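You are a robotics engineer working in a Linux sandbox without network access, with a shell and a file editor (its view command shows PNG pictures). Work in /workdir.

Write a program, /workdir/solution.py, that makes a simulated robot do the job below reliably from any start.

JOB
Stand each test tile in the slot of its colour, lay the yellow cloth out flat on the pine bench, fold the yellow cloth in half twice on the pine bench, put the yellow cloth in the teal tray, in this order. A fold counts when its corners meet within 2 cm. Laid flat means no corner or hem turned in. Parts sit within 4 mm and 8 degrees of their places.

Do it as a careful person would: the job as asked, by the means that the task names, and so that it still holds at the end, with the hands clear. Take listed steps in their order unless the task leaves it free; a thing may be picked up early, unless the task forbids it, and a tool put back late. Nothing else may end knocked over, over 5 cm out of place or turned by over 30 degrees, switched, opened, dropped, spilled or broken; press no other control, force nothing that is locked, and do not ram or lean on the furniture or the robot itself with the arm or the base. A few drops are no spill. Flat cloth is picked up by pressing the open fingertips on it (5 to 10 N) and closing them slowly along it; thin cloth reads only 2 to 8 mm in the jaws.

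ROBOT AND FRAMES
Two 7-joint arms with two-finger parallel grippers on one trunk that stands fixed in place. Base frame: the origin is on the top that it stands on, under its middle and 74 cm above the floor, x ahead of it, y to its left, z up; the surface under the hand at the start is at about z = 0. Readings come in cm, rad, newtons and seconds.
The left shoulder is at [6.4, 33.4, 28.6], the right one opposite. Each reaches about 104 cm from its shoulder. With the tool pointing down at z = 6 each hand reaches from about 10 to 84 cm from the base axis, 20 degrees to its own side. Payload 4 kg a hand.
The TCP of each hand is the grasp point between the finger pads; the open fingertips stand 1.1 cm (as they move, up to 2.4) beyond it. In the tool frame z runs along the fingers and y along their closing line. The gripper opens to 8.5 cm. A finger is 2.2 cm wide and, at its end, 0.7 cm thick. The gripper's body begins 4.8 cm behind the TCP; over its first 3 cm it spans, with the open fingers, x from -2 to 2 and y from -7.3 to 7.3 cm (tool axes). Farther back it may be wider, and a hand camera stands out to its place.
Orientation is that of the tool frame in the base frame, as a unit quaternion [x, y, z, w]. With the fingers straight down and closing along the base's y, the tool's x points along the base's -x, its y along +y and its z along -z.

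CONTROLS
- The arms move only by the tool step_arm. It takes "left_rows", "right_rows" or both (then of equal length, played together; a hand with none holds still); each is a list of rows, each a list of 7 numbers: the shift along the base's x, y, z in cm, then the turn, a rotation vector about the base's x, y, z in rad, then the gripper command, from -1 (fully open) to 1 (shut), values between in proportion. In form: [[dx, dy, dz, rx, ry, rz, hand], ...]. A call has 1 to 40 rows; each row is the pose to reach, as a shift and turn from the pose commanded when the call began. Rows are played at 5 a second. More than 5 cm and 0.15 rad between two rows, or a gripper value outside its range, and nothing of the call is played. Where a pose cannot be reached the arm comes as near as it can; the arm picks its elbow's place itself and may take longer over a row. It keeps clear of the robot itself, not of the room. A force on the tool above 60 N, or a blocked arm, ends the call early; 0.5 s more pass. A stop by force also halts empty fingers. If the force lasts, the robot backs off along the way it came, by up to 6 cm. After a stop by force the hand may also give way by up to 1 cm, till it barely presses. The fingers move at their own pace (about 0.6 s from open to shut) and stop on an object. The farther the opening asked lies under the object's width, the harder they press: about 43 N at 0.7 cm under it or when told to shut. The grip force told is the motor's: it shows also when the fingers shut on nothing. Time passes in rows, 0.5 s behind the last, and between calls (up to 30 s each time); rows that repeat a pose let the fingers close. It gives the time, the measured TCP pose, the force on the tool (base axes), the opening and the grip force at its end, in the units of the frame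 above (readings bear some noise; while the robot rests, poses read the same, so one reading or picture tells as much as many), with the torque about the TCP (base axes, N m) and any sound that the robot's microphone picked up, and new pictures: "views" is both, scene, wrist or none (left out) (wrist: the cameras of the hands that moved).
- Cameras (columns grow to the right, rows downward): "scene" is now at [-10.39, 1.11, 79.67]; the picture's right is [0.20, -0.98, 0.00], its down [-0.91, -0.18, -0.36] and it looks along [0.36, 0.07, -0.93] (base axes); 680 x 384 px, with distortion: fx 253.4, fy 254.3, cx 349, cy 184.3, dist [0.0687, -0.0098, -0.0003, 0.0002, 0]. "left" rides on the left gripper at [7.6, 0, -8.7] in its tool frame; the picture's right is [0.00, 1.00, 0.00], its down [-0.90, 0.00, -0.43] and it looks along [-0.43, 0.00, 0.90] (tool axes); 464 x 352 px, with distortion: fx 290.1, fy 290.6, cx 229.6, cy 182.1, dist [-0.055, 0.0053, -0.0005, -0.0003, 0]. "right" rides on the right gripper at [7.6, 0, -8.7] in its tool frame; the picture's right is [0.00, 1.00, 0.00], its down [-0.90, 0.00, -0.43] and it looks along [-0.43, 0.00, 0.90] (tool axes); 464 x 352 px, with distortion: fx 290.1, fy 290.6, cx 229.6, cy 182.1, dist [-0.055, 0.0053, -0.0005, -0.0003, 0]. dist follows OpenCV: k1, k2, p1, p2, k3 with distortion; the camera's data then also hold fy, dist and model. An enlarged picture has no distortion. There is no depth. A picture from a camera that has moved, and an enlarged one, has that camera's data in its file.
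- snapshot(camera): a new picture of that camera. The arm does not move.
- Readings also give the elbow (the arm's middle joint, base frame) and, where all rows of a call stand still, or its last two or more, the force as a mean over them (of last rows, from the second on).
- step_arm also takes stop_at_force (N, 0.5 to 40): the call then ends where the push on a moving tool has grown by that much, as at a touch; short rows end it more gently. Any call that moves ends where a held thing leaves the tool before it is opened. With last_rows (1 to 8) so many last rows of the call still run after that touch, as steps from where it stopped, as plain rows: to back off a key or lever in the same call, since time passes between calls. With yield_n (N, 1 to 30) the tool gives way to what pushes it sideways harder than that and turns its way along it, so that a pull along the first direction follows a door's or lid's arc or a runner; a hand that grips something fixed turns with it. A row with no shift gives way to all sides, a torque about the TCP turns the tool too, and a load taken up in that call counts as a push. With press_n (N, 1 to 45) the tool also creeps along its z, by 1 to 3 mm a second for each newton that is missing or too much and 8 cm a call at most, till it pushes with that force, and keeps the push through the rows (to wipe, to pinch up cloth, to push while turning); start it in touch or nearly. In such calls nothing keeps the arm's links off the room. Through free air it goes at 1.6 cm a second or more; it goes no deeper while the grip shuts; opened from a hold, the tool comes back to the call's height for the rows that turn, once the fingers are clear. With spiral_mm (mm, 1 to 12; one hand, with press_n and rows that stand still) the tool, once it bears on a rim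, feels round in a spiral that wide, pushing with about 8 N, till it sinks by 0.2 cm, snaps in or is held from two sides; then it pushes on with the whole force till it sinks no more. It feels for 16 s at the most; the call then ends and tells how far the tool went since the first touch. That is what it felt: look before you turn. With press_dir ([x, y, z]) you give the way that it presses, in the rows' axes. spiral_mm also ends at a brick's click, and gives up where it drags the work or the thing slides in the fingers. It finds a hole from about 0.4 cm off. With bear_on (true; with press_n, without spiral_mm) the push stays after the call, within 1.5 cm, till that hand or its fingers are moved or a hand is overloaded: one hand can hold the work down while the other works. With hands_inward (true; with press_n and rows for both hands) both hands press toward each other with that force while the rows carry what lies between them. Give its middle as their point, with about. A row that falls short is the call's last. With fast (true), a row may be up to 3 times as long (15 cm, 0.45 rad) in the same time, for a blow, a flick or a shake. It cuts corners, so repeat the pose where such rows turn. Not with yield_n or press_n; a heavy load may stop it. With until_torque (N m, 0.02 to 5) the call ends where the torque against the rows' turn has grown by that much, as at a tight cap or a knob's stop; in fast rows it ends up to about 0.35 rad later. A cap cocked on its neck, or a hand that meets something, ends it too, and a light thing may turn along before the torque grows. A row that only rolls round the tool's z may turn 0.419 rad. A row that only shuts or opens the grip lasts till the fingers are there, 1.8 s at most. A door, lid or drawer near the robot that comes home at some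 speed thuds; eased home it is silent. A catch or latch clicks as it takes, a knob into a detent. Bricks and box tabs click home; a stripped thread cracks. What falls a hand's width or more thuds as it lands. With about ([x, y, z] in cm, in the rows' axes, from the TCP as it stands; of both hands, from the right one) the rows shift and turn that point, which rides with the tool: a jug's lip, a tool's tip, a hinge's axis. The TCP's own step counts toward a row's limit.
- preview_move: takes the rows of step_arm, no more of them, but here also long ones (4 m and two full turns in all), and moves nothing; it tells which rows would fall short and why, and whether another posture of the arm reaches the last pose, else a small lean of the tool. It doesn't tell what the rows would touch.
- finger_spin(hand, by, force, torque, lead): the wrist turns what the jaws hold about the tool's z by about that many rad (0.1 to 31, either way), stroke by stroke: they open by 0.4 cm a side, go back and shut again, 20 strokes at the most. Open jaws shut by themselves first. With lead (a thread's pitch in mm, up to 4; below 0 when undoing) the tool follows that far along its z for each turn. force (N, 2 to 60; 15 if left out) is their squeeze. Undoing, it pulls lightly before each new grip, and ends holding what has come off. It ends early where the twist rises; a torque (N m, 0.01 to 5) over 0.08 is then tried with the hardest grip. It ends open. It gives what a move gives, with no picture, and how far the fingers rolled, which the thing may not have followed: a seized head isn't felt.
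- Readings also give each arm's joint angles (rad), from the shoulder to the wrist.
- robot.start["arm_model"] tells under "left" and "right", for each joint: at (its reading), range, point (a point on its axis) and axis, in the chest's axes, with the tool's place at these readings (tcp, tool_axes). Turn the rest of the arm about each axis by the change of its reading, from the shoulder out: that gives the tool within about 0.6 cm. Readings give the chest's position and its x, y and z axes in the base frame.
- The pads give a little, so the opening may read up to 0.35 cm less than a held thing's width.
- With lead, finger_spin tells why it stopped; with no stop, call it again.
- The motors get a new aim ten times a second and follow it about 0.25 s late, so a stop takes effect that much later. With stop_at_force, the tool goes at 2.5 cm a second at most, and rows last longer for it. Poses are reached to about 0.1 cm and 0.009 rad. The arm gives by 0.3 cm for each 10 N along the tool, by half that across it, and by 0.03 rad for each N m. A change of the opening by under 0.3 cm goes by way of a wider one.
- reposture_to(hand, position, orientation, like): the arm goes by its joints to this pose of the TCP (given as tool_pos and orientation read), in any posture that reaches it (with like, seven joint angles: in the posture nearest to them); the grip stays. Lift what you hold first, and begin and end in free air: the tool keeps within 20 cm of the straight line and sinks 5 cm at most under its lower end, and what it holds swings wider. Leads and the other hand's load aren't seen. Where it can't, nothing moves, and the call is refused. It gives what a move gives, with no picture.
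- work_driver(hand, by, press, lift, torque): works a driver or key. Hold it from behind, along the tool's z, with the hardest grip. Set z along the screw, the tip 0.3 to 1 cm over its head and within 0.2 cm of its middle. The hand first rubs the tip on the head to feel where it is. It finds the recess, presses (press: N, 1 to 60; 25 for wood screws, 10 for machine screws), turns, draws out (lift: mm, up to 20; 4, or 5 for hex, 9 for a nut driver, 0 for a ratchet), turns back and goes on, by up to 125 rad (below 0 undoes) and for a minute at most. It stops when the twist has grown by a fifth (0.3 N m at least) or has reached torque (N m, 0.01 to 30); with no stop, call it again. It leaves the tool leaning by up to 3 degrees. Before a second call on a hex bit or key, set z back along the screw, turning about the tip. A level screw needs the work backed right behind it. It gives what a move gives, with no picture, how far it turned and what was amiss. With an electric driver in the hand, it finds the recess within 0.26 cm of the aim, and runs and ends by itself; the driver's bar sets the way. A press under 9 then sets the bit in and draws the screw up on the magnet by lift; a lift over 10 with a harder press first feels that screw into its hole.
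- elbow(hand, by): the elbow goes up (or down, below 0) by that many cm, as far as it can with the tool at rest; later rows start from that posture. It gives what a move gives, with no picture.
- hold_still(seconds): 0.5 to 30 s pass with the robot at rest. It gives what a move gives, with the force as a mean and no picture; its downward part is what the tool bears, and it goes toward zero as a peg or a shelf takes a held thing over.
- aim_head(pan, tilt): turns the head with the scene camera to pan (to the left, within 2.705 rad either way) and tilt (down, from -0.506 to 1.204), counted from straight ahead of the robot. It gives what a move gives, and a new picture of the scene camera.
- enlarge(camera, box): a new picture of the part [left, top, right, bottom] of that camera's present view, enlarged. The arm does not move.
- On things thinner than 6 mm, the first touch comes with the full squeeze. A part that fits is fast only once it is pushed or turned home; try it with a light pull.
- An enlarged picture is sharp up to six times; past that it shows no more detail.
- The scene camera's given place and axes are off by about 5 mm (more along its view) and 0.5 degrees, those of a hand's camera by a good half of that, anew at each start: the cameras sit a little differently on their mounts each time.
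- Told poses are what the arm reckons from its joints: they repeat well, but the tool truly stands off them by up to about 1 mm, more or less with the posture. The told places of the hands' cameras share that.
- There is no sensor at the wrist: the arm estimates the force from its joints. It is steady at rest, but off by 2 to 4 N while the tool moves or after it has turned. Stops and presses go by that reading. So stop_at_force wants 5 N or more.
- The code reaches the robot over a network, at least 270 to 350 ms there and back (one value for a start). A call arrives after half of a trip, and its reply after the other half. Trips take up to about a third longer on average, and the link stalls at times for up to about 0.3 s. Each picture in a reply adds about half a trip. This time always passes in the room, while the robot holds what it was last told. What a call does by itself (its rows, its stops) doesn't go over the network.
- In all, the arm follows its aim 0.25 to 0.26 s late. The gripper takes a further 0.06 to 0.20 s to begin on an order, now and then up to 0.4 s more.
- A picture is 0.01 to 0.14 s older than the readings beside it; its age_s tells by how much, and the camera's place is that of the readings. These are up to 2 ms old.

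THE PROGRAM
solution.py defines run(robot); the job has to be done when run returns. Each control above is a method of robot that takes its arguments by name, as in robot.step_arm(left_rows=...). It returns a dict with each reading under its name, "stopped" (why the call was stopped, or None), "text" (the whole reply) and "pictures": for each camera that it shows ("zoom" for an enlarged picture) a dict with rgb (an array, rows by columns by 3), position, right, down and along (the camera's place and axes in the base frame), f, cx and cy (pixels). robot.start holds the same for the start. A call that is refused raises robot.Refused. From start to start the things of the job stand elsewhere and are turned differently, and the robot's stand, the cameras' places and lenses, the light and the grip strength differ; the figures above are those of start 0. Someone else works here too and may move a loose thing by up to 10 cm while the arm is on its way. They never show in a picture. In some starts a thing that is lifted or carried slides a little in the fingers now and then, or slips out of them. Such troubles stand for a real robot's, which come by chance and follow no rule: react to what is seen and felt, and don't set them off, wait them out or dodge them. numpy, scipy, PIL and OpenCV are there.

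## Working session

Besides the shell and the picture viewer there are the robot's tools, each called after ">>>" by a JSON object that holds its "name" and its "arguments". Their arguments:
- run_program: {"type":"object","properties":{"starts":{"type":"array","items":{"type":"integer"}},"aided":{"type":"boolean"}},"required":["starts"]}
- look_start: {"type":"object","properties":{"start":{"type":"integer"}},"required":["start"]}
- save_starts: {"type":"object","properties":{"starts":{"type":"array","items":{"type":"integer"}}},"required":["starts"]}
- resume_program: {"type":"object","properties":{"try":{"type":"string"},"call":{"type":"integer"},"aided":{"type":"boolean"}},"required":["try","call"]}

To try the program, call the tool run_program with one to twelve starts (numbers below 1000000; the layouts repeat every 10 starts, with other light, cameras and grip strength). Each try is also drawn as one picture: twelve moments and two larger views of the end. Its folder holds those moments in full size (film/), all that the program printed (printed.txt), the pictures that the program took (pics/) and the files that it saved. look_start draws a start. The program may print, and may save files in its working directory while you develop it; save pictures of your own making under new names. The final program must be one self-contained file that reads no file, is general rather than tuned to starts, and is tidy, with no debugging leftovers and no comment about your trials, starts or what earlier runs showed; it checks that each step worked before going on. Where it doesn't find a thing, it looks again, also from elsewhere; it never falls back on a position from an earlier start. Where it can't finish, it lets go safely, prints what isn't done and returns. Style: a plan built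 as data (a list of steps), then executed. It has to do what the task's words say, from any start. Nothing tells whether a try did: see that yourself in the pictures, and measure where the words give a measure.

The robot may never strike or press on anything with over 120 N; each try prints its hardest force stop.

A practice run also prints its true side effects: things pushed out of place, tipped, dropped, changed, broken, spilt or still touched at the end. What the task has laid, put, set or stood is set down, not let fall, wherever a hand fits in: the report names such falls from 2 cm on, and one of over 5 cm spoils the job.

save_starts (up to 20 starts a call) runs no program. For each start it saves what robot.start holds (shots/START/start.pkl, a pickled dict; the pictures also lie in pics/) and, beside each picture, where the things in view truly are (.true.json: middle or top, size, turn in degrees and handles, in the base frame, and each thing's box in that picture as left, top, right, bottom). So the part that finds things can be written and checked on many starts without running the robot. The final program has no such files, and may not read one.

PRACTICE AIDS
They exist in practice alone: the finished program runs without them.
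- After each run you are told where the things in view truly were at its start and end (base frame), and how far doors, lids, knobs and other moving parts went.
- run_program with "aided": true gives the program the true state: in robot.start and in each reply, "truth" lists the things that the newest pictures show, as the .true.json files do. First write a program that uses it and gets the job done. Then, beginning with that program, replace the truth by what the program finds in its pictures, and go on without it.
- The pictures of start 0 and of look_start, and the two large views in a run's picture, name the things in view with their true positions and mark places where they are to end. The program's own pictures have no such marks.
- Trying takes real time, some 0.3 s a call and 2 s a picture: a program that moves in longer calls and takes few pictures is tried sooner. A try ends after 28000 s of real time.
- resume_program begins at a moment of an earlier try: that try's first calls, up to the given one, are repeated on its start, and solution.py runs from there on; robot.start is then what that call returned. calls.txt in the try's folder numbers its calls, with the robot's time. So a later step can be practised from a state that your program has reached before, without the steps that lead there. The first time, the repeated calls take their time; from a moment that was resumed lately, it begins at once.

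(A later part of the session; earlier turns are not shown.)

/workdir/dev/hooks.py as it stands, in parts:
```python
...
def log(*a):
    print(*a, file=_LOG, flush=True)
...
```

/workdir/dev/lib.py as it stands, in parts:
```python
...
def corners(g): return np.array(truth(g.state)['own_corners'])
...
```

>>> {"name": "run_program", "arguments": {"starts": [0,1,2,3,4,5,6,7,8,9,10,11], "aided": true}}

```text
start 0: the program ran to its end; ended at 304 s after 92 calls; force stops 0; side effects: none; picture: runs/019_start0/film.png
truly, at the start (base frame, cm): curing rest middle [38.8, -63.7, 2.3], turned 99.0 degrees; green test tile middle [38.0, -77.0, 3.9], turned 99.0 degrees; red test tile middle [49.1, -75.3, 3.9], turned 99.0 degrees; cream test tile middle [32.5, -77.9, 3.9], turned 99.0 degrees; blue test tile middle [43.6, -76.2, 3.9], turned 99.0 degrees; yellow cloth middle [23.9, -14.1, 1.7], its own corners [[25.1, -12.3, 1.4], [36.3, -14.5, 0.9], [19.9, -20.1, 0.1], [12.4, -9.5, 0.1]], 28% lying open; pine bench top [17.0, -24.2, 0.0], turned -90.0 degrees; linen tray top [46.9, -17.4, 0.4], turned 89.0 degrees; curing leaflet middle [3.8, -61.2, 13.3], turned 95.0 degrees; teal tray middle [46.9, -17.4, 1.3], turned 89.0 degrees; curing board middle [39.7, -69.7, 0.5], turned 99.0 degrees; blue work shorts middle [40.1, 16.9, 3.4], its own corners (two of the hem, then the upper outer ends) [[44.7, 15.9, 0.1], [43.8, 28.8, 0.1], [33.4, 28.7, 0.6], [30.8, 13.9, 0.2]], the middle of its top edge [38.1, 24.5, 0.1], 18% lying open
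truly, at the end (base frame, cm): curing rest middle [38.8, -63.7, 2.3], turned 99.0 degrees; green test tile middle [38.0, -77.0, 3.9], turned 99.0 degrees; cream test tile middle [32.5, -77.9, 3.9], turned 99.0 degrees; blue test tile middle [43.6, -76.2, 3.9], turned 99.0 degrees; yellow cloth middle [45.6, -17.9, 1.2], its own corners [[37.8, -18.8, 2.3], [38.0, -23.8, 0.5], [41.3, -26.4, 0.5], [38.5, -22.0, 0.6]], 28% lying open; pine bench top [17.0, -24.2, 0.0], turned -90.0 degrees; linen tray top [46.9, -17.3, 0.4], turned 89.0 degrees; blue work shorts middle [40.1, 16.9, 3.4], its own corners (two of the hem, then the upper outer ends) [[44.7, 15.9, 0.1], [43.8, 28.8, 0.1], [33.4, 28.7, 0.6], [30.8, 13.9, 0.2]], the middle of its top edge [38.1, 24.5, 0.1], 18% lying open; teal tray middle [46.9, -17.3, 1.3], turned 89.0 degrees
flat 7 165.6 open 1.00 sides [27.7, 27.6, 27.2, 27.3] diag 38.6 39.0 z [0.1, 0.1, 0.3, 0.1]
fold1 open 0.52 sides [27.6, 0.4, 27.7, 0.7] diag 27.8 27.5 z [0.1, 0.1, 0.4, 0.1]
fold2 7 10 open 0.25 sides [1.9, 3.1, 3.4, 2.0] diag 4.8 2.0 z [0.5, 0.4, 0.1, 0.1]
stow 0 open 0.28 sides [5.3, 4.2, 5.2, 3.7] diag 8.6 1.9 z [2.3, 0.5, 0.5, 0.6]

start 1: the program ran to its end; ended at 316 s after 91 calls; force stops 0; side effects: none; picture: runs/019_start1/film.png
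truly, at the start (base frame, cm): curing rest middle [37.5, -77.3, 2.3], turned 85.0 degrees; green test tile middle [33.5, -90.0, 3.9], turned 85.0 degrees; red test tile middle [44.6, -91.0, 3.9], turned 85.0 degrees; cream test tile middle [27.9, -89.4, 3.9], turned 85.0 degrees; blue test tile middle [39.1, -90.5, 3.9], turned 85.0 degrees; yellow cloth middle [23.9, -29.1, 1.7], its own corners [[25.1, -27.3, 1.4], [36.3, -29.5, 0.9], [19.9, -35.1, 0.1], [12.4, -24.5, 0.1]], 28% lying open; pine bench top [17.0, -39.2, 0.0], turned -90.0 degrees; linen tray top [46.8, -30.9, 0.4], turned 93.0 degrees; curing leaflet middle [9.1, -81.9, 13.3], turned 91.0 degrees; blue work shorts middle [40.1, 1.9, 3.4], its own corners (two of the hem, then the upper outer ends) [[44.7, 0.9, 0.1], [43.8, 13.8, 0.1], [33.4, 13.7, 0.6], [30.8, -1.1, 0.2]], the middle of its top edge [38.1, 9.5, 0.1], 18% lying open; teal tray middle [46.8, -30.9, 1.3], turned 93.0 degrees; curing board middle [36.9, -83.3, 0.5], turned 85.0 degrees
truly, at the end (base frame, cm): curing rest middle [37.5, -77.3, 2.3], turned 85.0 degrees; green test tile middle [33.5, -90.0, 3.9], turned 85.0 degrees; red test tile middle [44.6, -91.0, 3.9], turned 85.0 degrees; cream test tile middle [27.9, -89.4, 3.9], turned 85.0 degrees; blue test tile middle [39.1, -90.5, 3.9], turned 85.0 degrees; yellow cloth middle [45.0, -32.2, 1.1], its own corners [[37.8, -37.7, 1.1], [37.7, -36.0, 1.4], [40.6, -39.2, 0.5], [38.8, -39.0, 0.5]], 27% lying open; pine bench top [17.0, -39.2, 0.0], turned -90.0 degrees; linen tray top [46.7, -32.6, 0.4], turned 92.0 degrees; blue work shorts middle [40.1, 1.9, 3.4], its own corners (two of the hem, then the upper outer ends) [[44.7, 0.9, 0.1], [43.8, 13.8, 0.1], [33.4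, 13.7, 0.6], [30.8, -1.1, 0.2]], the middle of its top edge [38.1, 9.5, 0.1], 18% lying open; teal tray middle [46.7, -32.6, 1.3], turned 92.0 degrees
flat 9 193.1 open 0.98 sides [27.4, 27.5, 27.3, 27.2] diag 38.3 39.1 z [0.1, 0.4, 0.1, 0.2]
fold1 open 0.52 sides [27.7, 0.7, 27.3, 1.0] diag 27.5 27.5 z [0.1, 0.1, 0.1, 0.2]
fold2 5 14 open 0.27 sides [0.6, 1.7, 1.8, 0.1] diag 1.8 0.7 z [0.2, 0.1, 0.1, 0.3]
stow 0 open 0.27 sides [1.7, 4.4, 1.8, 1.7] diag 3.2 3.3 z [1.1, 1.4, 0.5, 0.5]
cloth: Askew('the cloth does not lie within the tray')

start 2: the program ran to its end; ended at 300 s after 98 calls; force stops 0; side effects: none; picture: runs/019_start2/film.png
truly, at the start (base frame, cm): curing rest middle [41.4, -61.9, 2.3], turned 82.0 degrees; green test tile middle [36.8, -74.4, 3.9], turned 82.0 degrees; red test tile middle [47.9, -76.0, 3.9], turned 82.0 degrees; cream test tile middle [31.2, -73.6, 3.9], turned 82.0 degrees; blue test tile middle [42.3, -75.2, 3.9], turned 82.0 degrees; yellow cloth middle [23.9, -14.1, 1.7], its own corners [[25.1, -12.3, 1.4], [36.4, -14.5, 0.9], [19.9, -20.1, 0.1], [12.4, -9.5, 0.1]], 28% lying open; pine bench top [17.0, -24.2, 0.0], turned -90.0 degrees; linen tray top [45.5, -18.0, 0.4], turned 90.0 degrees; curing leaflet middle [10.6, -63.7, 13.3], turned 100.0 degrees; teal tray middle [45.5, -18.0, 1.3], turned 90.0 degrees; blue work shorts middle [40.1, 16.9, 3.4], its own corners (two of the hem, then the upper outer ends) [[44.7, 15.9, 0.1], [43.8, 28.8, 0.1], [33.4, 28.7, 0.6], [30.8, 13.9, 0.2]], the middle of its top edge [38.1, 24.5, 0.1], 18% lying open; curing board middle [40.5, -67.9, 0.5], turned 82.0 degrees
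truly, at the end (base frame, cm): curing rest middle [41.4, -61.9, 2.3], turned 82.0 degrees; green test tile middle [36.8, -74.4, 3.9], turned 82.0 degrees; red test tile middle [47.9, -76.0, 3.9], turned 82.0 degrees; cream test tile middle [31.2, -73.6, 3.9], turned 82.0 degrees; blue test tile middle [42.3, -75.2, 3.9], turned 82.0 degrees; yellow cloth middle [41.7, -13.7, 0.6], its own corners [[53.3, -4.0, 0.1], [51.2, -20.1, 0.1], [29.9, -28.1, 1.7], [28.5, -1.1, 0.1]], 79% lying open; pine bench top [17.0, -24.2, 0.0], turned -90.0 degrees; blue work shorts middle [40.1, 16.9, 3.4], its own corners (two of the hem, then the upper outer ends) [[44.7, 15.9, 0.1], [43.8, 28.8, 0.1], [33.4, 28.7, 0.6], [30.8, 13.9, 0.2]], the middle of its top edge [38.1, 24.5, 0.1], 18% lying open
cloth: Trouble('the cloth does not come to lie flat')

start 3: the program ran to its end; ended at 367 s after 117 calls; force stops 0; side effects: none; picture: runs/019_start3/film.png
truly, at the start (base frame, cm): curing rest middle [42.1, -60.9, 2.3], turned 88.0 degrees; green test tile middle [38.8, -73.8, 3.9], turned 88.0 degrees; red test tile middle [50.0, -74.2, 3.9], turned 88.0 degrees; cream test tile middle [33.2, -73.6, 3.9], turned 88.0 degrees; blue test tile middle [44.4, -74.0, 3.9], turned 88.0 degrees; yellow cloth middle [23.9, -14.1, 1.7], its own corners [[25.1, -12.3, 1.4], [36.3, -14.5, 0.9], [19.9, -20.1, 0.1], [12.4, -9.5, 0.1]], 28% lying open; pine bench top [17.0, -24.2, 0.0], turned -90.0 degrees; linen tray top [47.2, -14.5, 0.4], turned 89.0 degrees; curing leaflet middle [8.7, -62.9, 13.3], turned 109.0 degrees; curing board middle [41.9, -66.9, 0.5], turned 88.0 degrees; teal tray middle [47.2, -14.5, 1.3], turned 89.0 degrees; blue work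 shorts middle [40.1, 16.9, 3.4], its own corners (two of the hem, then the upper outer ends) [[44.7, 15.9, 0.1], [43.8, 28.8, 0.1], [33.4, 28.7, 0.6], [30.8, 13.9, 0.2]], the middle of its top edge [38.1, 24.5, 0.1], 18% lying open
truly, at the end (base frame, cm): curing rest middle [42.1, -60.9, 2.3], turned 88.0 degrees; green test tile middle [38.8, -73.8, 3.9], turned 88.0 degrees; red test tile middle [50.0, -74.2, 3.9], turned 88.0 degrees; cream test tile middle [33.2, -73.6, 3.9], turned 88.0 degrees; blue test tile middle [44.4, -74.0, 3.9], turned 88.0 degrees; yellow cloth middle [25.4, -8.9, 0.5], its own corners [[20.2, -15.7, 0.1], [18.9, -14.9, 0.6], [17.8, -14.1, 0.1], [21.1, -13.7, 0.4]], 26% lying open; pine bench top [17.0, -24.2, 0.0], turned -90.0 degrees; linen tray top [47.2, -42.2, 0.4], turned 89.0 degrees; blue work shorts middle [40.2, 16.9, 3.3], its own corners (two of the hem, then the upper outer ends) [[44.7, 15.9, 0.1], [43.8, 28.8, 0.1], [33.4, 28.7, 0.6], [30.8, 13.9, 0.2]], the middle of its top edge [38.1, 24.5, 0.1], 18% lying open; teal tray middle [47.2, -42.2, 1.3], turned 89.0 degrees
flat 11 252.8 open 0.97 sides [26.6, 27.0, 25.9, 26.5] diag 37.9 36.9 z [0.1, 0.4, 0.1, 2.0]
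fold1 open 0.51 sides [26.7, 0.6, 27.3, 0.4] diag 27.1 27.0 z [0.2, 0.4, 0.2, 0.1]
fold2 7 10 open 0.26 sides [1.6, 1.4, 3.3, 2.2] diag 2.9 2.5 z [0.1, 0.6, 0.1, 0.4]
cloth: Trouble('the tray does not slide')

start 4: the program ran to its end; ended at 338 s after 101 calls; force stops 0; side effects: none; picture: runs/019_start4/film.png
truly, at the start (base frame, cm): curing rest middle [37.9, -75.8, 2.3], turned 92.0 degrees; green test tile middle [35.6, -88.8, 3.9], turned 92.0 degrees; red test tile middle [46.8, -88.4, 3.9], turned 92.0 degrees; cream test tile middle [30.0, -89.1, 3.9], turned 92.0 degrees; blue test tile middle [41.2, -88.6, 3.9], turned 92.0 degrees; yellow cloth middle [23.9, -29.1, 1.7], its own corners [[25.1, -27.3, 1.4], [36.3, -29.6, 1.0], [19.9, -35.1, 0.1], [12.4, -24.5, 0.1]], 28% lying open; pine bench top [17.0, -39.2, 0.0], turned -90.0 degrees; linen tray top [45.7, -33.0, 0.4], turned 88.0 degrees; curing leaflet middle [5.8, -74.9, 13.3], turned 104.0 degrees; blue work shorts middle [40.1, 1.9, 3.4], its own corners (two of the hem, then the upper outer ends) [[44.7, 0.9, 0.1], [43.8, 13.8, 0.1], [33.4, 13.7, 0.6], [30.8, -1.1, 0.2]], the middle of its top edge [38.1, 9.5, 0.1], 18% lying open; curing board middle [38.1, -81.7, 0.5], turned 92.0 degrees
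truly, at the end (base frame, cm): curing rest middle [37.9, -75.8, 2.3], turned 92.0 degrees; green test tile middle [35.6, -88.8, 3.9], turned 92.0 degrees; cream test tile middle [30.0, -89.1, 3.9], turned 92.0 degrees; yellow cloth middle [42.0, -28.3, 0.3], its own corners [[54.0, -38.2, 0.1], [30.6, -37.5, 0.1], [28.9, -14.4, 0.4], [52.9, -16.6, 0.1]], 88% lying open; pine bench top [17.0, -39.2, 0.0], turned -90.0 degrees; linen tray top [45.7, -57.0, 0.4], turned 89.0 degrees; blue work shorts middle [40.1, 1.9, 3.4], its own corners (two of the hem, then the upper outer ends) [[44.7, 0.9, 0.1], [43.8, 13.8, 0.1], [33.4, 13.7, 0.6], [30.8, -1.1, 0.2]], the middle of its top edge [38.1, 9.5, 0.1], 18% lying open
cloth: Trouble('the cloth does not come to lie flat')

start 5: the program ran to its end; ended at 407 s after 141 calls; force stops 0; side effects: none; picture: runs/019_start5/film.png
truly, at the start (base frame, cm): curing rest middle [42.7, -63.4, 2.3], turned 60.0 degrees; green test tile middle [33.7, -73.3, 3.9], turned 60.0 degrees; red test tile middle [43.4, -78.9, 3.9], turned 60.0 degrees; cream test tile middle [28.9, -70.4, 3.9], turned 60.0 degrees; blue test tile middle [38.6, -76.1, 3.9], turned 60.0 degrees; yellow cloth middle [23.9, -14.1, 1.7], its own corners [[25.1, -12.3, 1.4], [36.4, -14.5, 0.9], [19.9, -20.1, 0.1], [12.4, -9.5, 0.1]], 28% lying open; pine bench top [17.0, -24.2, 0.0], turned -90.0 degrees; linen tray top [45.5, -18.0, 0.4], turned 90.0 degrees; curing leaflet middle [9.7, -67.9, 13.3], turned 94.0 degrees; curing board middle [39.7, -68.6, 0.5], turned 60.0 degrees; teal tray middle [45.5, -18.0, 1.3], turned 90.0 degrees; blue work shorts middle [40.1, 16.9, 3.4], its own corners (two of the hem, then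 the upper outer ends) [[44.7, 15.9, 0.1], [43.8, 28.8, 0.1], [33.4, 28.7, 0.6], [30.8, 13.9, 0.2]], the middle of its top edge [38.1, 24.5, 0.1], 18% lying open
truly, at the end (base frame, cm): curing rest middle [42.7, -63.4, 2.3], turned 60.0 degrees; green test tile middle [48.7, -66.9, 5.1], turned 60.0 degrees; red test tile middle [44.7, -64.5, 5.1], turned 59.0 degrees; cream test tile middle [40.8, -62.3, 5.1], turned 60.0 degrees; blue test tile middle [36.8, -59.9, 5.1], turned 60.0 degrees; yellow cloth middle [33.1, -11.1, 1.0], its own corners [[43.8, -2.6, 1.4], [21.8, -3.4, 0.4], [20.3, -21.4, 0.1], [43.2, -17.8, 0.3]], 63% lying open; pine bench top [17.0, -24.2, 0.0], turned -90.0 degrees; linen tray top [45.4, -39.9, 0.4], turned 90.0 degrees; blue work shorts middle [40.1, 16.9, 3.4], its own corners (two of the hem, then the upper outer ends) [[44.7, 15.9, 0.1], [43.8, 28.8, 0.1], [33.4, 28.7, 0.6], [30.8, 13.9, 0.2]], the middle of its top edge [38.1, 24.5, 0.1], 18% lying open
cloth: Trouble('the cloth does not come to lie flat')

start 6: the program ran to its end; ended at 359 s after 111 calls; force stops 0; side effects: none; picture: runs/019_start6/film.png
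truly, at the start (base frame, cm): curing rest middle [41.9, -60.8, 2.3], turned 88.0 degrees; green test tile middle [38.6, -73.7, 3.9], turned 88.0 degrees; red test tile middle [49.8, -74.1, 3.9], turned 88.0 degrees; cream test tile middle [33.0, -73.5, 3.9], turned 88.0 degrees; blue test tile middle [44.2, -73.9, 3.9], turned 88.0 degrees; yellow cloth middle [23.9, -14.1, 1.7], its own corners [[25.1, -12.3, 1.4], [36.3, -14.5, 0.9], [19.9, -20.1, 0.1], [12.4, -9.5, 0.1]], 28% lying open; pine bench top [17.0, -24.2, 0.0], turned -90.0 degrees; linen tray top [45.5, -18.0, 0.4], turned 90.0 degrees; curing leaflet middle [13.5, -63.6, 13.3], turned 87.0 degrees; teal tray middle [45.5, -18.0, 1.3], turned 90.0 degrees; curing board middle [41.7, -66.8, 0.5], turned 88.0 degrees; blue work shorts middle [40.1, 16.9, 3.4], its own corners (two of the hem, then the upper outer ends) [[44.7, 15.9, 0.1], [43.8, 28.8, 0.1], [33.4, 28.7, 0.6], [30.8, 13.9, 0.2]], the middle of its top edge [38.1, 24.5, 0.1], 18% lying open
truly, at the end (base frame, cm): green test tile middle [38.6, -73.7, 3.9], turned 88.0 degrees; red test tile middle [49.8, -74.1, 3.9], turned 88.0 degrees; cream test tile middle [33.0, -73.5, 3.9], turned 88.0 degrees; blue test tile middle [44.2, -73.9, 3.9], turned 88.0 degrees; yellow cloth middle [40.8, -9.7, 0.3], its own corners [[47.8, -23.1, 0.4], [46.5, -22.6, 0.8], [26.2, -5.7, 0.1], [26.3, -5.9, 0.1]], 50% lying open; pine bench top [17.0, -24.2, 0.0], turned -90.0 degrees; linen tray top [45.5, -42.0, 0.4], turned 90.0 degrees; blue work shorts middle [40.1, 16.9, 3.3], its own corners (two of the hem, then the upper outer ends) [[44.7, 15.9, 0.1], [43.8, 28.8, 0.1], [33.4, 28.7, 0.6], [30.8, 13.9, 0.2]], the middle of its top edge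 [38.1, 24.5, 0.1], 18% lying open; teal tray middle [45.5, -42.0, 1.3], turned 90.0 degrees
flat 12 294.3 open 0.98 sides [27.4, 26.2, 26.6, 27.3] diag 38.3 37.7 z [0.7, 0.6, 0.1, 1.4]
fold1 open 0.50 sides [1.4, 26.4, 0.2, 27.5] diag 27.7 26.2 z [0.4, 0.8, 0.1, 0.1]
cloth: Askew('the fingers do not get hold of the cloth')

start 7: the program ran to its end; ended at 330 s after 113 calls; force stops 0; side effects: none; picture: runs/019_start7/film.png
truly, at the start (base frame, cm): curing rest middle [39.8, -63.8, 2.3], turned 96.0 degrees; green test tile middle [38.4, -77.0, 3.9], turned 96.0 degrees; red test tile middle [49.5, -75.8, 3.9], turned 96.0 degrees; cream test tile middle [32.8, -77.6, 3.9], turned 96.0 degrees; blue test tile middle [43.9, -76.4, 3.9], turned 96.0 degrees; yellow cloth middle [23.9, -14.1, 1.7], its own corners [[25.1, -12.3, 1.4], [36.3, -14.5, 0.9], [19.9, -20.1, 0.1], [12.4, -9.5, 0.1]], 28% lying open; pine bench top [17.0, -24.2, 0.0], turned -90.0 degrees; linen tray top [46.8, -17.4, 0.4], turned 92.0 degrees; curing leaflet middle [7.5, -63.2, 13.3], turned 80.0 degrees; teal tray middle [46.8, -17.4, 1.3], turned 92.0 degrees; blue work shorts middle [40.1, 16.9, 3.4], its own corners (two of the hem, then the upper outer ends) [[44.7, 15.9, 0.1], [43.8, 28.8, 0.1], [33.4, 28.7, 0.6], [30.8, 13.9, 0.2]], the middle of its top edge [38.1, 24.5, 0.1], 18% lying open; curing board middle [40.4, -69.7, 0.5], turned 96.0 degrees
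truly, at the end (base frame, cm): curing rest middle [39.8, -63.8, 2.3], turned 96.0 degrees; green test tile middle [38.4, -77.0, 3.9], turned 96.0 degrees; red test tile middle [49.5, -75.8, 3.9], turned 96.0 degrees; cream test tile middle [32.8, -77.6, 3.9], turned 96.0 degrees; blue test tile middle [43.9, -76.4, 3.9], turned 96.0 degrees; yellow cloth middle [47.5, -15.2, 0.7], its own corners [[52.4, -26.9, 2.8], [39.7, -6.4, 0.1], [48.1, -2.4, 2.7], [38.1, -22.5, 1.6]], 43% lying open; pine bench top [17.0, -24.2, 0.0], turned -90.0 degrees; linen tray top [46.8, -43.1, 0.4], turned 93.0 degrees; blue work shorts middle [40.1, 16.9, 3.4], its own corners (two of the hem, then the upper outer ends) [[44.7, 15.9, 0.1], [43.8, 28.8, 0.1], [33.4, 28.7, 0.6], [30.8, 13.9, 0.2]], the middle of its top edge [38.1, 24.5, 0.1], 18% lying open
cloth: Trouble('the cloth does not come to lie flat')

start 8: the program ran to its end; ended at 382 s after 124 calls; force stops 0; side effects: none; picture: runs/019_start8/film.png
truly, at the start (base frame, cm): curing rest middle [38.5, -77.0, 2.3], turned 88.0 degrees; green test tile middle [35.4, -90.0, 3.9], turned 88.0 degrees; red test tile middle [46.5, -90.3, 3.9], turned 88.0 degrees; cream test tile middle [29.8, -89.8, 3.9], turned 88.0 degrees; blue test tile middle [40.9, -90.1, 3.9], turned 88.0 degrees; yellow cloth middle [23.9, -29.1, 1.7], its own corners [[25.1, -27.3, 1.4], [36.5, -29.5, 0.9], [19.9, -35.1, 0.1], [12.4, -24.5, 0.1]], 28% lying open; pine bench top [17.0, -39.2, 0.0], turned -90.0 degrees; linen tray top [45.9, -34.2, 0.4], turned 93.0 degrees; curing leaflet middle [3.4, -68.5, 13.3], turned 105.0 degrees; blue work shorts middle [40.1, 1.9, 3.4], its own corners (two of the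 hem, then the upper outer ends) [[44.7, 0.9, 0.1], [43.8, 13.8, 0.1], [33.4, 13.7, 0.6], [30.8, -1.1, 0.2]], the middle of its top edge [38.1, 9.5, 0.1], 18% lying open; teal tray middle [45.9, -34.2, 1.3], turned 93.0 degrees; curing board middle [38.3, -83.0, 0.5], turned 88.0 degrees
truly, at the end (base frame, cm): curing rest middle [38.5, -77.0, 2.3], turned 88.0 degrees; green test tile middle [35.4, -90.0, 3.9], turned 88.0 degrees; red test tile middle [46.5, -90.3, 3.9], turned 88.0 degrees; cream test tile middle [29.8, -89.8, 3.9], turned 88.0 degrees; blue test tile middle [40.9, -90.1, 3.9], turned 88.0 degrees; yellow cloth middle [43.0, -30.2, 0.4], its own corners [[55.9, -42.2, 0.1], [30.9, -42.1, 0.1], [31.0, -15.8, 0.1], [49.6, -19.0, 1.1]], 81% lying open; pine bench top [17.0, -39.2, 0.0], turned -90.0 degrees; linen tray top [45.9, -58.4, 0.4], turned 92.0 degrees; blue work shorts middle [40.1, 1.9, 3.4], its own corners (two of the hem, then the upper outer ends) [[44.7, 0.9, 0.1], [43.8, 13.8, 0.1], [33.4, 13.7, 0.6], [30.8, -1.1, 0.2]], the middle of its top edge [38.1, 9.5, 0.1], 18% lying open
cloth: Trouble('the cloth does not come to lie flat')

start 9: the program ran to its end; ended at 324 s after 104 calls; force stops 0; side effects: none; picture: runs/019_start9/film.png
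truly, at the start (base frame, cm): curing rest middle [38.6, -63.2, 2.3], turned 84.0 degrees; green test tile middle [34.3, -75.8, 3.9], turned 84.0 degrees; red test tile middle [45.5, -77.1, 3.9], turned 84.0 degrees; cream test tile middle [28.8, -75.2, 3.9], turned 84.0 degrees; blue test tile middle [39.9, -76.4, 3.9], turned 84.0 degrees; yellow cloth middle [23.9, -14.1, 1.7], its own corners [[25.1, -12.3, 1.4], [36.3, -14.5, 0.9], [19.9, -20.1, 0.1], [12.4, -9.5, 0.1]], 28% lying open; pine bench top [17.0, -24.2, 0.0], turned -90.0 degrees; linen tray top [46.8, -18.6, 0.4], turned 92.0 degrees; curing leaflet middle [1.5, -63.5, 13.3], turned 71.0 degrees; teal tray middle [46.8, -18.6, 1.3], turned 92.0 degrees; curing board middle [37.9, -69.2, 0.5], turned 84.0 degrees; blue work shorts middle [40.1, 16.9, 3.4], its own corners (two of the hem, then the upper outer ends) [[44.7, 15.9, 0.1], [43.8, 28.8, 0.1], [33.4, 28.7, 0.6], [30.8, 13.9, 0.2]], the middle of its top edge [38.1, 24.5, 0.1], 18% lying open
truly, at the end (base frame, cm): curing rest middle [38.6, -63.2, 2.3], turned 84.0 degrees; red test tile middle [45.5, -77.1, 3.9], turned 84.0 degrees; blue test tile middle [39.9, -76.4, 3.9], turned 84.0 degrees; yellow cloth middle [39.5, -23.1, 1.1], its own corners [[46.8, -22.0, 0.1], [39.5, -26.2, 0.1], [20.9, -23.9, 0.9], [40.3, -17.0, 1.0]], 32% lying open; pine bench top [17.0, -24.2, 0.0], turned -90.0 degrees; linen tray top [46.7, -43.4, 0.4], turned 92.0 degrees; blue work shorts middle [40.1, 16.9, 3.4], its own corners (two of the hem, then the upper outer ends) [[44.7, 15.9, 0.1], [43.8, 28.8, 0.1], [33.4, 28.7, 0.6], [30.8, 13.9, 0.2]], the middle of its top edge [38.1, 24.5, 0.1], 18% lying open
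cloth: Trouble('the cloth does not come to lie flat')

start 10: the program ran to its end; ended at 348 s after 111 calls; force stops 0; side effects: none; picture: runs/019_start10/film.png
truly, at the start (base frame, cm): curing rest middle [38.8, -63.7, 2.3], turned 99.0 degrees; green test tile middle [38.0, -77.0, 3.9], turned 99.0 degrees; red test tile middle [49.1, -75.3, 3.9], turned 99.0 degrees; cream test tile middle [32.5, -77.9, 3.9], turned 99.0 degrees; blue test tile middle [43.6, -76.2, 3.9], turned 99.0 degrees; yellow cloth middle [23.9, -14.1, 1.7], its own corners [[25.1, -12.3, 1.4], [36.3, -14.5, 0.9], [19.9, -20.1, 0.1], [12.4, -9.5, 0.1]], 28% lying open; pine bench top [17.0, -24.2, 0.0], turned -90.0 degrees; linen tray top [46.9, -17.4, 0.4], turned 89.0 degrees; curing leaflet middle [3.8, -61.2, 13.3], turned 95.0 degrees; blue work shorts middle [40.1, 16.9, 3.4], its own corners (two of the hem, then the upper outer ends) [[44.7, 15.9, 0.1], [43.8, 28.8, 0.1], [33.4, 28.7, 0.6], [30.8, 13.9, 0.2]], the middle of its top edge [38.1, 24.5, 0.1], 18% lying open; teal tray middle [46.9, -17.4, 1.3], turned 89.0 degrees; curing board middle [39.7, -69.7, 0.5], turned 99.0 degrees
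truly, at the end (base frame, cm): curing rest middle [38.8, -63.7, 2.3], turned 99.0 degrees; green test tile middle [38.0, -77.0, 3.9], turned 99.0 degrees; red test tile middle [49.1, -75.3, 3.9], turned 99.0 degrees; cream test tile middle [32.5, -77.9, 3.9], turned 99.0 degrees; blue test tile middle [43.6, -76.2, 3.9], turned 99.0 degrees; yellow cloth middle [46.1, -17.2, 0.4], its own corners [[44.5, -34.0, 3.8], [31.2, -14.1, 0.1], [50.9, 1.7, 0.1], [40.9, -18.6, 0.1]], 67% lying open; pine bench top [17.0, -24.2, 0.0], turned -90.0 degrees; blue work shorts middle [40.1, 16.9, 3.4], its own corners (two of the hem, then the upper outer ends) [[44.7, 15.9, 0.1], [43.8, 28.8, 0.1], [33.4, 28.7, 0.6], [30.8, 13.9, 0.2]], the middle of its top edge [38.1, 24.5, 0.1], 18% lying open
cloth: Trouble('the cloth does not come to lie flat')

start 11: the program ran to its end; ended at 181 s after 53 calls; force stops 0; side effects: none; picture: runs/019_start11/film.png
truly, at the start (base frame, cm): curing rest middle [37.5, -77.3, 2.3], turned 85.0 degrees; green test tile middle [33.5, -90.0, 3.9], turned 85.0 degrees; red test tile middle [44.6, -91.0, 3.9], turned 85.0 degrees; cream test tile middle [27.9, -89.4, 3.9], turned 85.0 degrees; blue test tile middle [39.1, -90.5, 3.9], turned 85.0 degrees; yellow cloth middle [23.9, -29.1, 1.7], its own corners [[25.1, -27.3, 1.4], [36.3, -29.5, 0.9], [19.9, -35.1, 0.1], [12.4, -24.5, 0.1]], 28% lying open; pine bench top [17.0, -39.2, 0.0], turned -90.0 degrees; linen tray top [46.8, -30.9, 0.4], turned 93.0 degrees; curing leaflet middle [9.1, -81.9, 13.3], turned 91.0 degrees; blue work shorts middle [40.1, 1.9, 3.4], its own corners (two of the hem, then the upper outer ends) [[44.7, 0.9, 0.1], [43.8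, 13.8, 0.1], [33.4, 13.7, 0.6], [30.8, -1.1, 0.2]], the middle of its top edge [38.1, 9.5, 0.1], 18% lying open; curing board middle [36.9, -83.3, 0.5], turned 85.0 degrees; teal tray middle [46.8, -30.9, 1.3], turned 93.0 degrees
truly, at the end (base frame, cm): curing rest middle [37.5, -77.3, 2.3], turned 85.0 degrees; green test tile middle [33.5, -90.0, 3.9], turned 85.0 degrees; red test tile middle [44.6, -91.0, 3.9], turned 85.0 degrees; cream test tile middle [27.9, -89.4, 3.9], turned 85.0 degrees; blue test tile middle [39.1, -90.5, 3.9], turned 85.0 degrees; yellow cloth middle [23.9, -40.0, 1.1], its own corners [[26.8, -25.5, 0.6], [24.4, -39.0, 2.8], [21.6, -37.8, 2.4], [19.4, -30.7, 0.1]], 34% lying open; pine bench top [17.0, -39.2, 0.0], turned -90.0 degrees; linen tray top [46.6, -50.5, 0.4], turned 93.0 degrees; blue work shorts middle [40.1, 1.9, 3.4], its own corners (two of the hem, then the upper outer ends) [[44.7, 0.9, 0.1], [43.8, 13.8, 0.1], [33.4, 13.7, 0.6], [30.8, -1.1, 0.2]], the middle of its top edge [38.1, 9.5, 0.1], 18% lying open; teal tray middle [46.6, -50.5, 1.3], turned 93.0 degrees
cloth: Trouble('the tray does not slide')
```

```bash
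cd /workdir; for s in 0 1 2 3 4 5 6 7 8 9 10 11; do echo "## $s $(grep variant runs/019_start$s/log.txt)"; python3 - <<E
import re,numpy as np
out=[];corners=None;seen=False
for l in open('runs/019_start$s/log.txt'):
    m=re.search(r'(\[\[.*\]\])',l)
    if l.startswith('== cloth'):
        m=re.search(r'cloth (\d+) t (\S+).*misfit (\[.*?\])(?: open (\S+))?',l)
        if out: print(' ',' '.join(out),'=> c%s %s %s'%(m.group(1),m.group(4),m.group(3)))
        out=[];seen=False
    elif '> hold' in l:
        h=re.search(r"'way', (\S+), 'taut', (\w+), 'span (\d+) turn (\S+)'.*?\((\d\.\d)\).*?\((\d\.\d)\)",l)
        out.append('H(w%s %s s%s t%s a%s/%s)'%(h.group(1),h.group(2)[0],h.group(3),h.group(4),h.group(5),h.group(6)) if h else 'H-')
    elif '> preview' in l and 'short' in l: out.append('x')
    elif 'MOVED' in l: out.append('MOVED')
    elif l.startswith('#'):
        w=l.split()[2].split('/')[-1]
        hs=re.findall(r'([lr])\[(.*?)\] g(\S+) F(\S+)',l)
        if w=='look' and m: corners=np.array(eval(m.group(1)))
        if w=='tug' and 'tug' not in out: out.append('tug')
        if w=='pinch' and not seen:
            seen=True
            for h,p,g,F in hs:
                p=np.array(eval(p)); d=np.linalg.norm(corners[:,:2]-p[:2],axis=1) if corners is not None else np.zeros(4); o=np.argsort(d)
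                out.append('%s@'%h+'/'.join('c%d:%.0f'%(i,d[i]) for i in o[:2] if d[i]<6 or i==o[0]))
        elif w in('pinch','carry'):
            s=','.join(g[1:] if g[0]=='0' else g for h,p,g,F in hs)
            if len(hs)==2 and w=='carry' and 'STOP' in l and 'force' in l: s+='~%.0f'%np.linalg.norm(np.subtract(eval(hs[0][1])[:2],eval(hs[1][1])[:2]))
            elif 'STOP' in l: s+='!'+('lost' if 'left the tool' in l else 'F' if 'force' in l else 'blk')
            if w=='pinch' and out and out[-1].startswith('p'): out.pop()
            out.append(w[0]+s)
        elif 'STOP' in l: out.append('STOP:'+w)
E
done
```

```text
## 0 variant 0 7 10 1.5 1 0
  r@c1:4 p.17 c.17 c.17 c.17 => c2 0.55 [10.3  7.3]
  H(w-1 F s21 t0.1 a0.4/1.0) l@c3:3 r@c1:5 p.24,.31 c.24,.31 c.24,.31~22 c.24,.31 => c4 0.60 [8.8 6.7]
  H(w1 F s19 t0.5 a0.2/1.0) l@c0:3 r@c1:3 p.19,.24 c.17,.24 c.19,.24~21 c.19,.24 => c5 0.84 [5.  4.1]
  tug => c6 0.98 [1.2 1.2]
  tug => c7 1.00 [0.8 0.6]
  l@c0:14 r@c1:14 p.19,.19 c.19,.19 c.19,.19 => c9 0.52 [0.7 0.6]
  l@c0:18 r@c1:14 p.43,1.03 c.41,1.08 c.43,1.08 => c11 0.25 [2.4 2.2]
  l@c1:15 r@c2:11 p.24,.19 c.24,.19 c.24,.19 => c13 0.28 [3.4 2.5]
## 1 variant 1 5 14 -1.0 1 0
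  MOVED => c2 0.28 [5.  4.5]
  MOVED => c3 0.28 [4.9 4.4]
  r@c1:4 p.25 c.25 c.25 c.25 => c4 0.34 [7.8 6.7]
  H(w1 F s20 t0.8 a0.1/1.0) l@c3:3 r@c1:5 p.14,.25 c.14,.22 c.14,.22~31 c.14,.22 => c6 0.53 [12.4  9.1]
  H(w-1 T s21 t0.5 a1.0/1.0) l@c3:3 r@c2:3 p.25,.14 c.25,.14 c.25,.14 => c7 0.88 [2.2 2.4]
  tug => c8 0.97 [1.3 1. ]
  tug => c9 0.98 [1. 1.]
  l@c0:14 r@c2:14 p.22,.22 c.22,.22 c.22,.22 => c11 0.52 [0.9 0.6]
  l@c1:18 r@c2:14 p.32,.29 c.32,.29 c.40,.22 => c13 0.27 [0.8 0.5]
  l@c2:17 r@c2:11 p.32,.22!blk c.32,.22 c.32,.22 => c15 0.27 [1.8 1.3]
## 2 variant 2 7 16 1.5 -1 0
  r@c1:5 p.27 c.23 c.23 c.23 => c2 0.24 [3.4 4.5]
  x x x x x x H- MOVED => c4 0.24 [3.4 4.2]
  H(w1 F s15 t-0.9 a0.1/0.3) => c5 0.24 [3.5 4.3]
  H- => c6 0.24 [3.6 4.4]
  H- MOVED => c7 0.24 [3.6 4.4]
  H- r@c2:4/c3:4 p.30 c.30 c.30 => c8 0.27 [3.7 3.3]
  H(w-1 F s17 t0.3 a0.2/1.0) => c9 0.27 [3.6 3.1]
  H- r@c1:4/c0:5 p.27 c.27 c.27 => c10 0.29 [3.  2.3]
  x x H(w1 T s17 t0.3 a0.2/1.0) l@c2:3/c3:4 r@c1:5/c0:6 p.19,.27 c.19,.27 c.19,.27 => c11 0.34 [3.7 3. ]
  H(w-1 T s13 t-0.6 a0.2/0.0) l@c3:4 r@c1:1 p.23,.00 => c12 0.35 [5.2 3.7]
  H- r@c2:3 p.19 c.19 c.19 => c13 0.45 [9.3 6.6]
  H(w1 T s13 t-0.8 a0.6/0.0) l@c0:6 r@c1:4 p.15,.19 c.15,.19 c.15,.19 => c14 0.79 [4.7 5.3]
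## 3 variant 3 7 10 -1.0 -1 1
  r@c1:4 p.17 c.17 c.17 c.17 => c2 0.43 [7. 5.]
  H(w-1 F s20 t-0.0 a0.6/1.0) l@c3:1 r@c1:4 p.36,.36 c.36,.36 c.36,.43~22 c.33,.40 => c4 0.43 [5.9 4.9]
  H(w1 T s13 t-1.0 a1.0/0.1) l@c3:1 r@c0:3 p.20,.17 c.20,.17 c.20,.17 => c5 0.51 [4.7 4.6]
  H(w-1 F s18 t-1.4 a0.3/1.0) l@c1:3 r@c0:4 p.20,.23 c.20,.23 c.20,.23~20 c.20,.23 => c6 0.88 [3. 3.]
  tug => c7 0.98 [2.4 1.7]
  tug => c8 0.98 [1.5 1.1]
  H(w-1 T s22 t-0.1 a1.0/1.0) l@c1:3 r@c0:3 p.20,.23 c.20,.23 c.20,.23 => c9 0.90 [4.1 3.6]
  tug => c10 0.95 [1.7 1.3]
  tug => c11 0.97 [1.2 0.8]
  l@c1:13 r@c3:13 p.23,.23 c.23,.23 c.23,.23 => c13 0.51 [1.  0.6]
  l@c2:18 r@c1:13 p.33,.33 c.33,.33 c.36,.36 => c15 0.26 [1.3 0.9]
## 4 variant 4 5 14 1.5 1 1
  r@c1:4 p.20 c.20 c.20 c.20 => c2 0.38 [8.2 5.9]
  H(w1 F s20 t0.1 a0.7/0.1) l@c3:3 r@c1:4 p.24,.28 c.24,.28 c.28,.24~27 c.24,.24 => c4 0.61 [7.3 5.1]
  H(w-1 T s20 t0.8 a0.1/0.2) l@c3:4 r@c2:3 p.24,.20 c.24,.20 c.24,.20 => c5 0.81 [3.4 2.9]
  tug => c6 0.98 [2.  1.4]
  tug => c7 0.98 [1.8 1.3]
  H(w1 T s24 t-0.0 a0.2/0.0) l@c0:3 r@c1:3 p.20,.24 c.20,.24 c.20,.24 => c8 0.87 [1.8 1.8]
  tug => c9 0.92 [2.3 1.8]
  tug => c10 0.92 [1.9 1.3]
  H(w-1 T s20 t-1.6 a1.0/0.1) l@c2:3 r@c1:2 p.20,.16 c.20,.16 c.20,.16 => c11 0.87 [3.2 3.7]
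  tug => c12 0.89 [1.8 1.2]
  tug => c13 0.89 [1.7 1.2]
  H(w1 T s21 t0.0 a0.0/0.0) l@c3:2 r@c0:3 p.20,.20 c.20,.20 c.20,.20 => c14 0.88 [2.9 2.1]
## 5 variant 5 7 16 -1.0 1 1
  STOP:lower_tile STOP:lower_tile STOP:lower_tile => c1 0.28 [4.9 4.3]
  r@c1:5 p.17 c.17 c.17 c.17 => c2 0.25 [5.3 4. ]
  H(w1 F s18 t-0.5 a0.3/0.4) l@c3:3/c2:4 r@c1:4 p.20,.43 c.20,.41 c.20,.41~26 c.20,.41 => c4 0.36 [7.1 5.3]
  H(w-1 T s16 t0.3 a0.6/0.0) l@c3:3 r@c0:4 p.20,.23 c.20,.23 c.20,.23 => c5 0.63 [3.7 3.6]
  x x H(w1 F s22 t-0.3 a0.1/1.0) l@c2:3 r@c1:3 p.17,.20 c.17,.20 c.17,.20~21 c.17,.20 => c6 0.86 [4.  4.4]
  tug => c7 0.97 [2.7 1.9]
  tug => c8 0.97 [2.5 1.8]
  H(w1 T s22 t1.6 a1.0/1.0) l@c1:3 r@c0:3 p.20,.23 c.20,.23 c.20,.23 => c9 0.90 [2.8 3.6]
  tug => c10 0.96 [2.9 2. ]
  tug => c11 0.97 [3.2 2.3]
  H(w1 T s19 t1.7 a1.0/1.0) l@c0:4 r@c3:3 p.20,.17 c.20,.17 c.20,.17 => c12 0.75 [6.4 4.5]
  H(w-1 T s20 t-0.0 a1.0/1.0) l@c1:2 r@c2:3 p.20,.20 c.20,.20 c.20,.20 => c13 0.63 [2.8 3.5]
  H(w1 T s16 t-0.1 a0.4/0.3) MOVED => c14 0.63 [2.7 3.4]
## 6 variant 6 7 10 1.5 -1 0
  r@c1:5 p.17 c.17 c.17 c.17 => c2 0.28 [7.4 5.3]
  x x H(w1 F s17 t0.3 a0.7/1.0) l@c3:3 r@c1:3 p.24,.31 c.24,.31 c.24,.31~17 c.24,.31 => c4 0.29 [8.1 5.7]
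  H(w-1 T s12 t0.9 a1.0/0.6) l@c3:4 r@c2:4/c0:6 p.19,.41 c.19,.41 c.19,.41 => c5 0.32 [8.  5.7]
  x x H(w-1 T s15 t-1.5 a0.8/1.0) l@c0:2/c2:5 r@c1:3 p.17,.24 c.17,.24 c.17,.24 => c6 0.56 [6.4 6.3]
  H(w1 F s17 t0.1 a0.1/0.1) l@c3:4 r@c0:4 p.24,.29 c.24,.29 c.24,.29~20 c.24,.24 => c7 0.66 [4.9 4.4]
  H(w-1 T s19 t-0.2 a0.1/0.0) MOVED => c8 0.66 [4.5 4.3]
  H(w1 T s19 t0.0 a0.0/0.0) l@c3:5 r@c0:4 p.00,.19!lost => c9 0.67 [5.6 4.5]
  H(w-1 F s20 t-0.2 a0.1/0.1) l@c2:4 r@c1:4 p.19,.19 c.19,.19 c.19,.19~21 c.19,.19 => c10 0.82 [2.9 2.8]
  tug => c11 0.92 [1.7 2.2]
  tug => c12 0.98 [1.1 0.9]
  l@c2:13 r@c1:14 p.19,.24 c.19,.24 c.19,.24 => c14 0.50 [1.1 1. ]
  MOVED => c16 0.50 [1.1 0.9]
  MOVED => c17 0.50 [1.1 1. ]
  MOVED => c18 0.50 [1.1 1. ]
## 7 variant 7 5 14 -1.0 -1 0
  r@c1:4 p.20 c.20 c.20 c.20 => c2 0.31 [6.5 4.8]
  H(w1 F s21 t0.5 a0.4/0.9) l@c3:3 r@c1:4 p.20,.40 c.20,.28 c.20,.32~24 c.20,.32 => c4 0.38 [12.8  8.9]
  H(w-1 T s19 t0.7 a1.0/1.0) l@c3:4 r@c2:1/c0:3 p.20,.20 c.20,.24 c.20,.24 => c5 0.36 [12.   8.5]
  x H(w-1 T s15 t-1.5 a0.1/0.1) => c6 0.36 [12.   8.4]
  x x H(w-1 T s13 t0.2 a0.1/1.0) l@c3:5 r@c2:3/c0:3 p.28,.36 c.28,.36 c.28,.36 => c7 0.32 [8.7 7.5]
  x x H- r@c1:5 p.24 c.24 c.24 => c8 0.29 [4.3 3.1]
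  H(w1 F s18 t-0.2 a0.2/1.0) l@c3:0/c0:3 r@c1:4 p.24,.20 c.24,.20 c.24,.20~19 c.24,.20 => c9 0.49 [5.8 5.3]
  H- r@c2:4 p.20 c.20 c.20 => c10 0.37 [8.8 6.5]
  H(w-1 F s14 t0.8 a0.7/1.0) STOP:hover => c11 0.37 [8.8 6.5]
  H- r@c0:3 p.24 c.24 c.20 => c12 0.46 [7.  5.2]
  H(w-1 F s19 t1.1 a0.6/1.0) STOP:hover => c13 0.46 [7.  5.2]
  H(w1 T s19 t0.5 a1.0/1.0) l@c2:4 r@c0:2 p.28,.20 c.28,.20 c.28,.20 => c14 0.43 [5.7 4.2]
## 8 variant 8 7 16 1.5 1 0
  r@c1:5 p.16 c.16 c.16 c.16 => c2 0.37 [6.5 5. ]
  x x x x x H(w1 F s12 t-0.8 a1.0/0.6) l@c3:3 r@c2:3/c0:4 p.20,1.40 c.20,1.40 c.20,1.40~11 c.20,1.40 => c4 0.60 [4.5 4. ]
  H(w-1 T s19 t0.1 a0.1/0.0) l@c2:1 r@c1:3 p.24,.20 c.24,.20 c.24,.20 => c5 0.70 [3.1 2.9]
  x x H(w-1 T s21 t-0.1 a0.1/0.2) l@c2:1 r@c1:4 p.24,.28 c.24,.28 c.24,.28 => c6 0.67 [4.5 3.9]
  H(w1 T s21 t-0.0 a0.0/0.1) l@c3:2 r@c0:6 p.24,.24 c.24,.24 c.24,.24 => c7 0.67 [3.  3.6]
  H(w1 T s17 t-1.6 a0.1/0.1) l@c2:2 r@c3:3 p.20,.00 => c8 0.69 [3.3 3.3]
  H(w-1 F s20 t-0.0 a0.0/0.0) l@c2:2 r@c1:4 p.20,.24 c.20,.24 c.04,.24~21 c.04,.24 => c9 0.45 [10.1  7.2]
  H(w-1 T s19 t1.1 a0.1/1.0) l@c2:2 r@c1:3 p.44,.28 c.44,.28 c.44,.28 => c10 0.61 [3.2 3.1]
  H(w-1 T s19 t-0.1 a0.0/0.2) MOVED => c11 0.61 [3.1 3.2]
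  H(w1 F s19 t-0.2 a0.1/0.1) l@c3:3 r@c0:6 p.20,.24 c.20,.24 c.20,.24~20 c.20,.24 => c12 0.72 [3.8 3. ]
  H(w-1 F s21 t-0.0 a0.0/0.0) l@c2:3 r@c1:4 p.20,.20 c.20,.20 c.20,.20~23 c.20,.20 => c13 0.74 [4.2 2.9]
  H(w1 T s20 t0.1 a0.1/0.0) l@c3:2 r@c0:6 p.24,.20 c.24,.20 c.24,.20 => c14 0.81 [4.8 4.3]
## 9 variant 9 7 10 -1.0 1 2
  r@c1:4 p.17 c.17 c.17 c.17 => c2 0.39 [6.2 4.9]
  H(w-1 T s19 t-0.1 a1.0/1.0) l@c3:3 r@c1:3/c2:5 p.23,.32 c.23,.32 c.23,.32 => c4 0.40 [9.4 7.9]
  H(w1 T s11 t-0.6 a1.0/0.0) l@c2:11 r@c2:2/c0:2 p.21,.21 c.21,.21 c.21,.21 => c5 0.48 [5.2 4.7]
  H(w-1 T s15 t-1.6 a0.1/0.1) l@c1:3 r@c0:3 p.21,.44 c.21,.40 c.21,.36 => c6 0.76 [6.1 4.6]
  H(w1 T s22 t-0.1 a1.0/0.9) l@c2:3 r@c3:2 p.23,.17 c.23,.17 c.23,.17 => c7 0.86 [3.6 2.9]
  tug => c8 0.89 [2.6 2. ]
  MOVED tug => c9 0.89 [2.6 2. ]
  H(w-1 T s21 t1.5 a1.0/1.0) l@c2:3 r@c1:4 p.21,.23 c.21,.23 c.21,.23 => c10 0.82 [4.1 4.6]
  tug => c11 0.91 [3.5 3.4]
  tug => c12 0.96 [4.  3.2]
  H(w-1 T s22 t1.6 a1.0/1.0) l@c3:3 r@c2:3 p.13,.23 c.04,.21!lost c.04,.21 c.04,.21 => c13 0.32 [6.9 5.2]
  x x H- r@c0:1 p.00 => c14 0.32 [6.5 4.8]
## 10 variant 10 5 14 1.5 -1 2
  r@c1:4 p.15 c.15 c.15 c.15 => c2 0.49 [9.5 6.7]
  H(w-1 F s20 t-0.1 a0.0/1.0) l@c3:4 r@c1:4 p.13,.24 c.13,.20 c.00,.20!lost c.00,.20 c.00,.20 => c4 0.26 [4.3 3.5]
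  H(w1 F s10 t0.2 a0.3/0.5) MOVED => c5 0.26 [4.6 3.6]
  H(w-1 F s12 t0.9 a0.8/1.0) MOVED => c6 0.26 [4.5 3.6]
  H- r@c0:3/c2:5 p.00 => c7 0.25 [4.2 3.1]
  H- r@c0:4/c3:5 p.00 => c8 0.26 [4.2 3. ]
  H- r@c3:9 p1.32 c1.27 c1.32 => c9 0.25 [3.2 2.5]
  x x H(w1 F s10 t-1.1 a0.4/0.1) l@c1:1/c2:2 r@c0:8 p.20,.15 c.20,.15 c.20,.15~13 c.20,.15 => c10 0.57 [4.7 5.3]
  x x x x H(w-1 T s12 t-0.0 a0.0/0.1) l@c2:3 r@c1:4 p.24,.24 c.24,.24 c.24,.24 => c11 0.56 [3.7 3.2]
  H(w1 T s15 t-0.0 a0.1/0.1) l@c3:3 r@c0:6 p.20,.24 c.20,.20 c.20,.20 => c12 0.53 [3.5 3. ]
  x H(w1 F s22 t-1.7 a0.3/0.2) => c13 0.53 [3.8 3. ]
  x x H(w1 F s21 t-1.0 a0.6/0.1) l@c2:3 r@c0:5 p.20,.20 c.20,.20 c.20,.20~25 c.20,.20 => c14 0.67 [14.8 10.6]
## 11 variant 11 7 16 -1.0 -1 2
  MOVED => c2 0.28 [5.  4.5]
  r@c1:4 p.14 c.14 c.14 c.14 => c3 0.39 [7.5 5.5]
  r@c0:10 p.14 c.14 c.14 c.14 => c4 0.41 [3.3 2.4]
  r@c3:7 p.29 c.29 c.29 c.29 => c5 0.34 [7.2 7.2]
```

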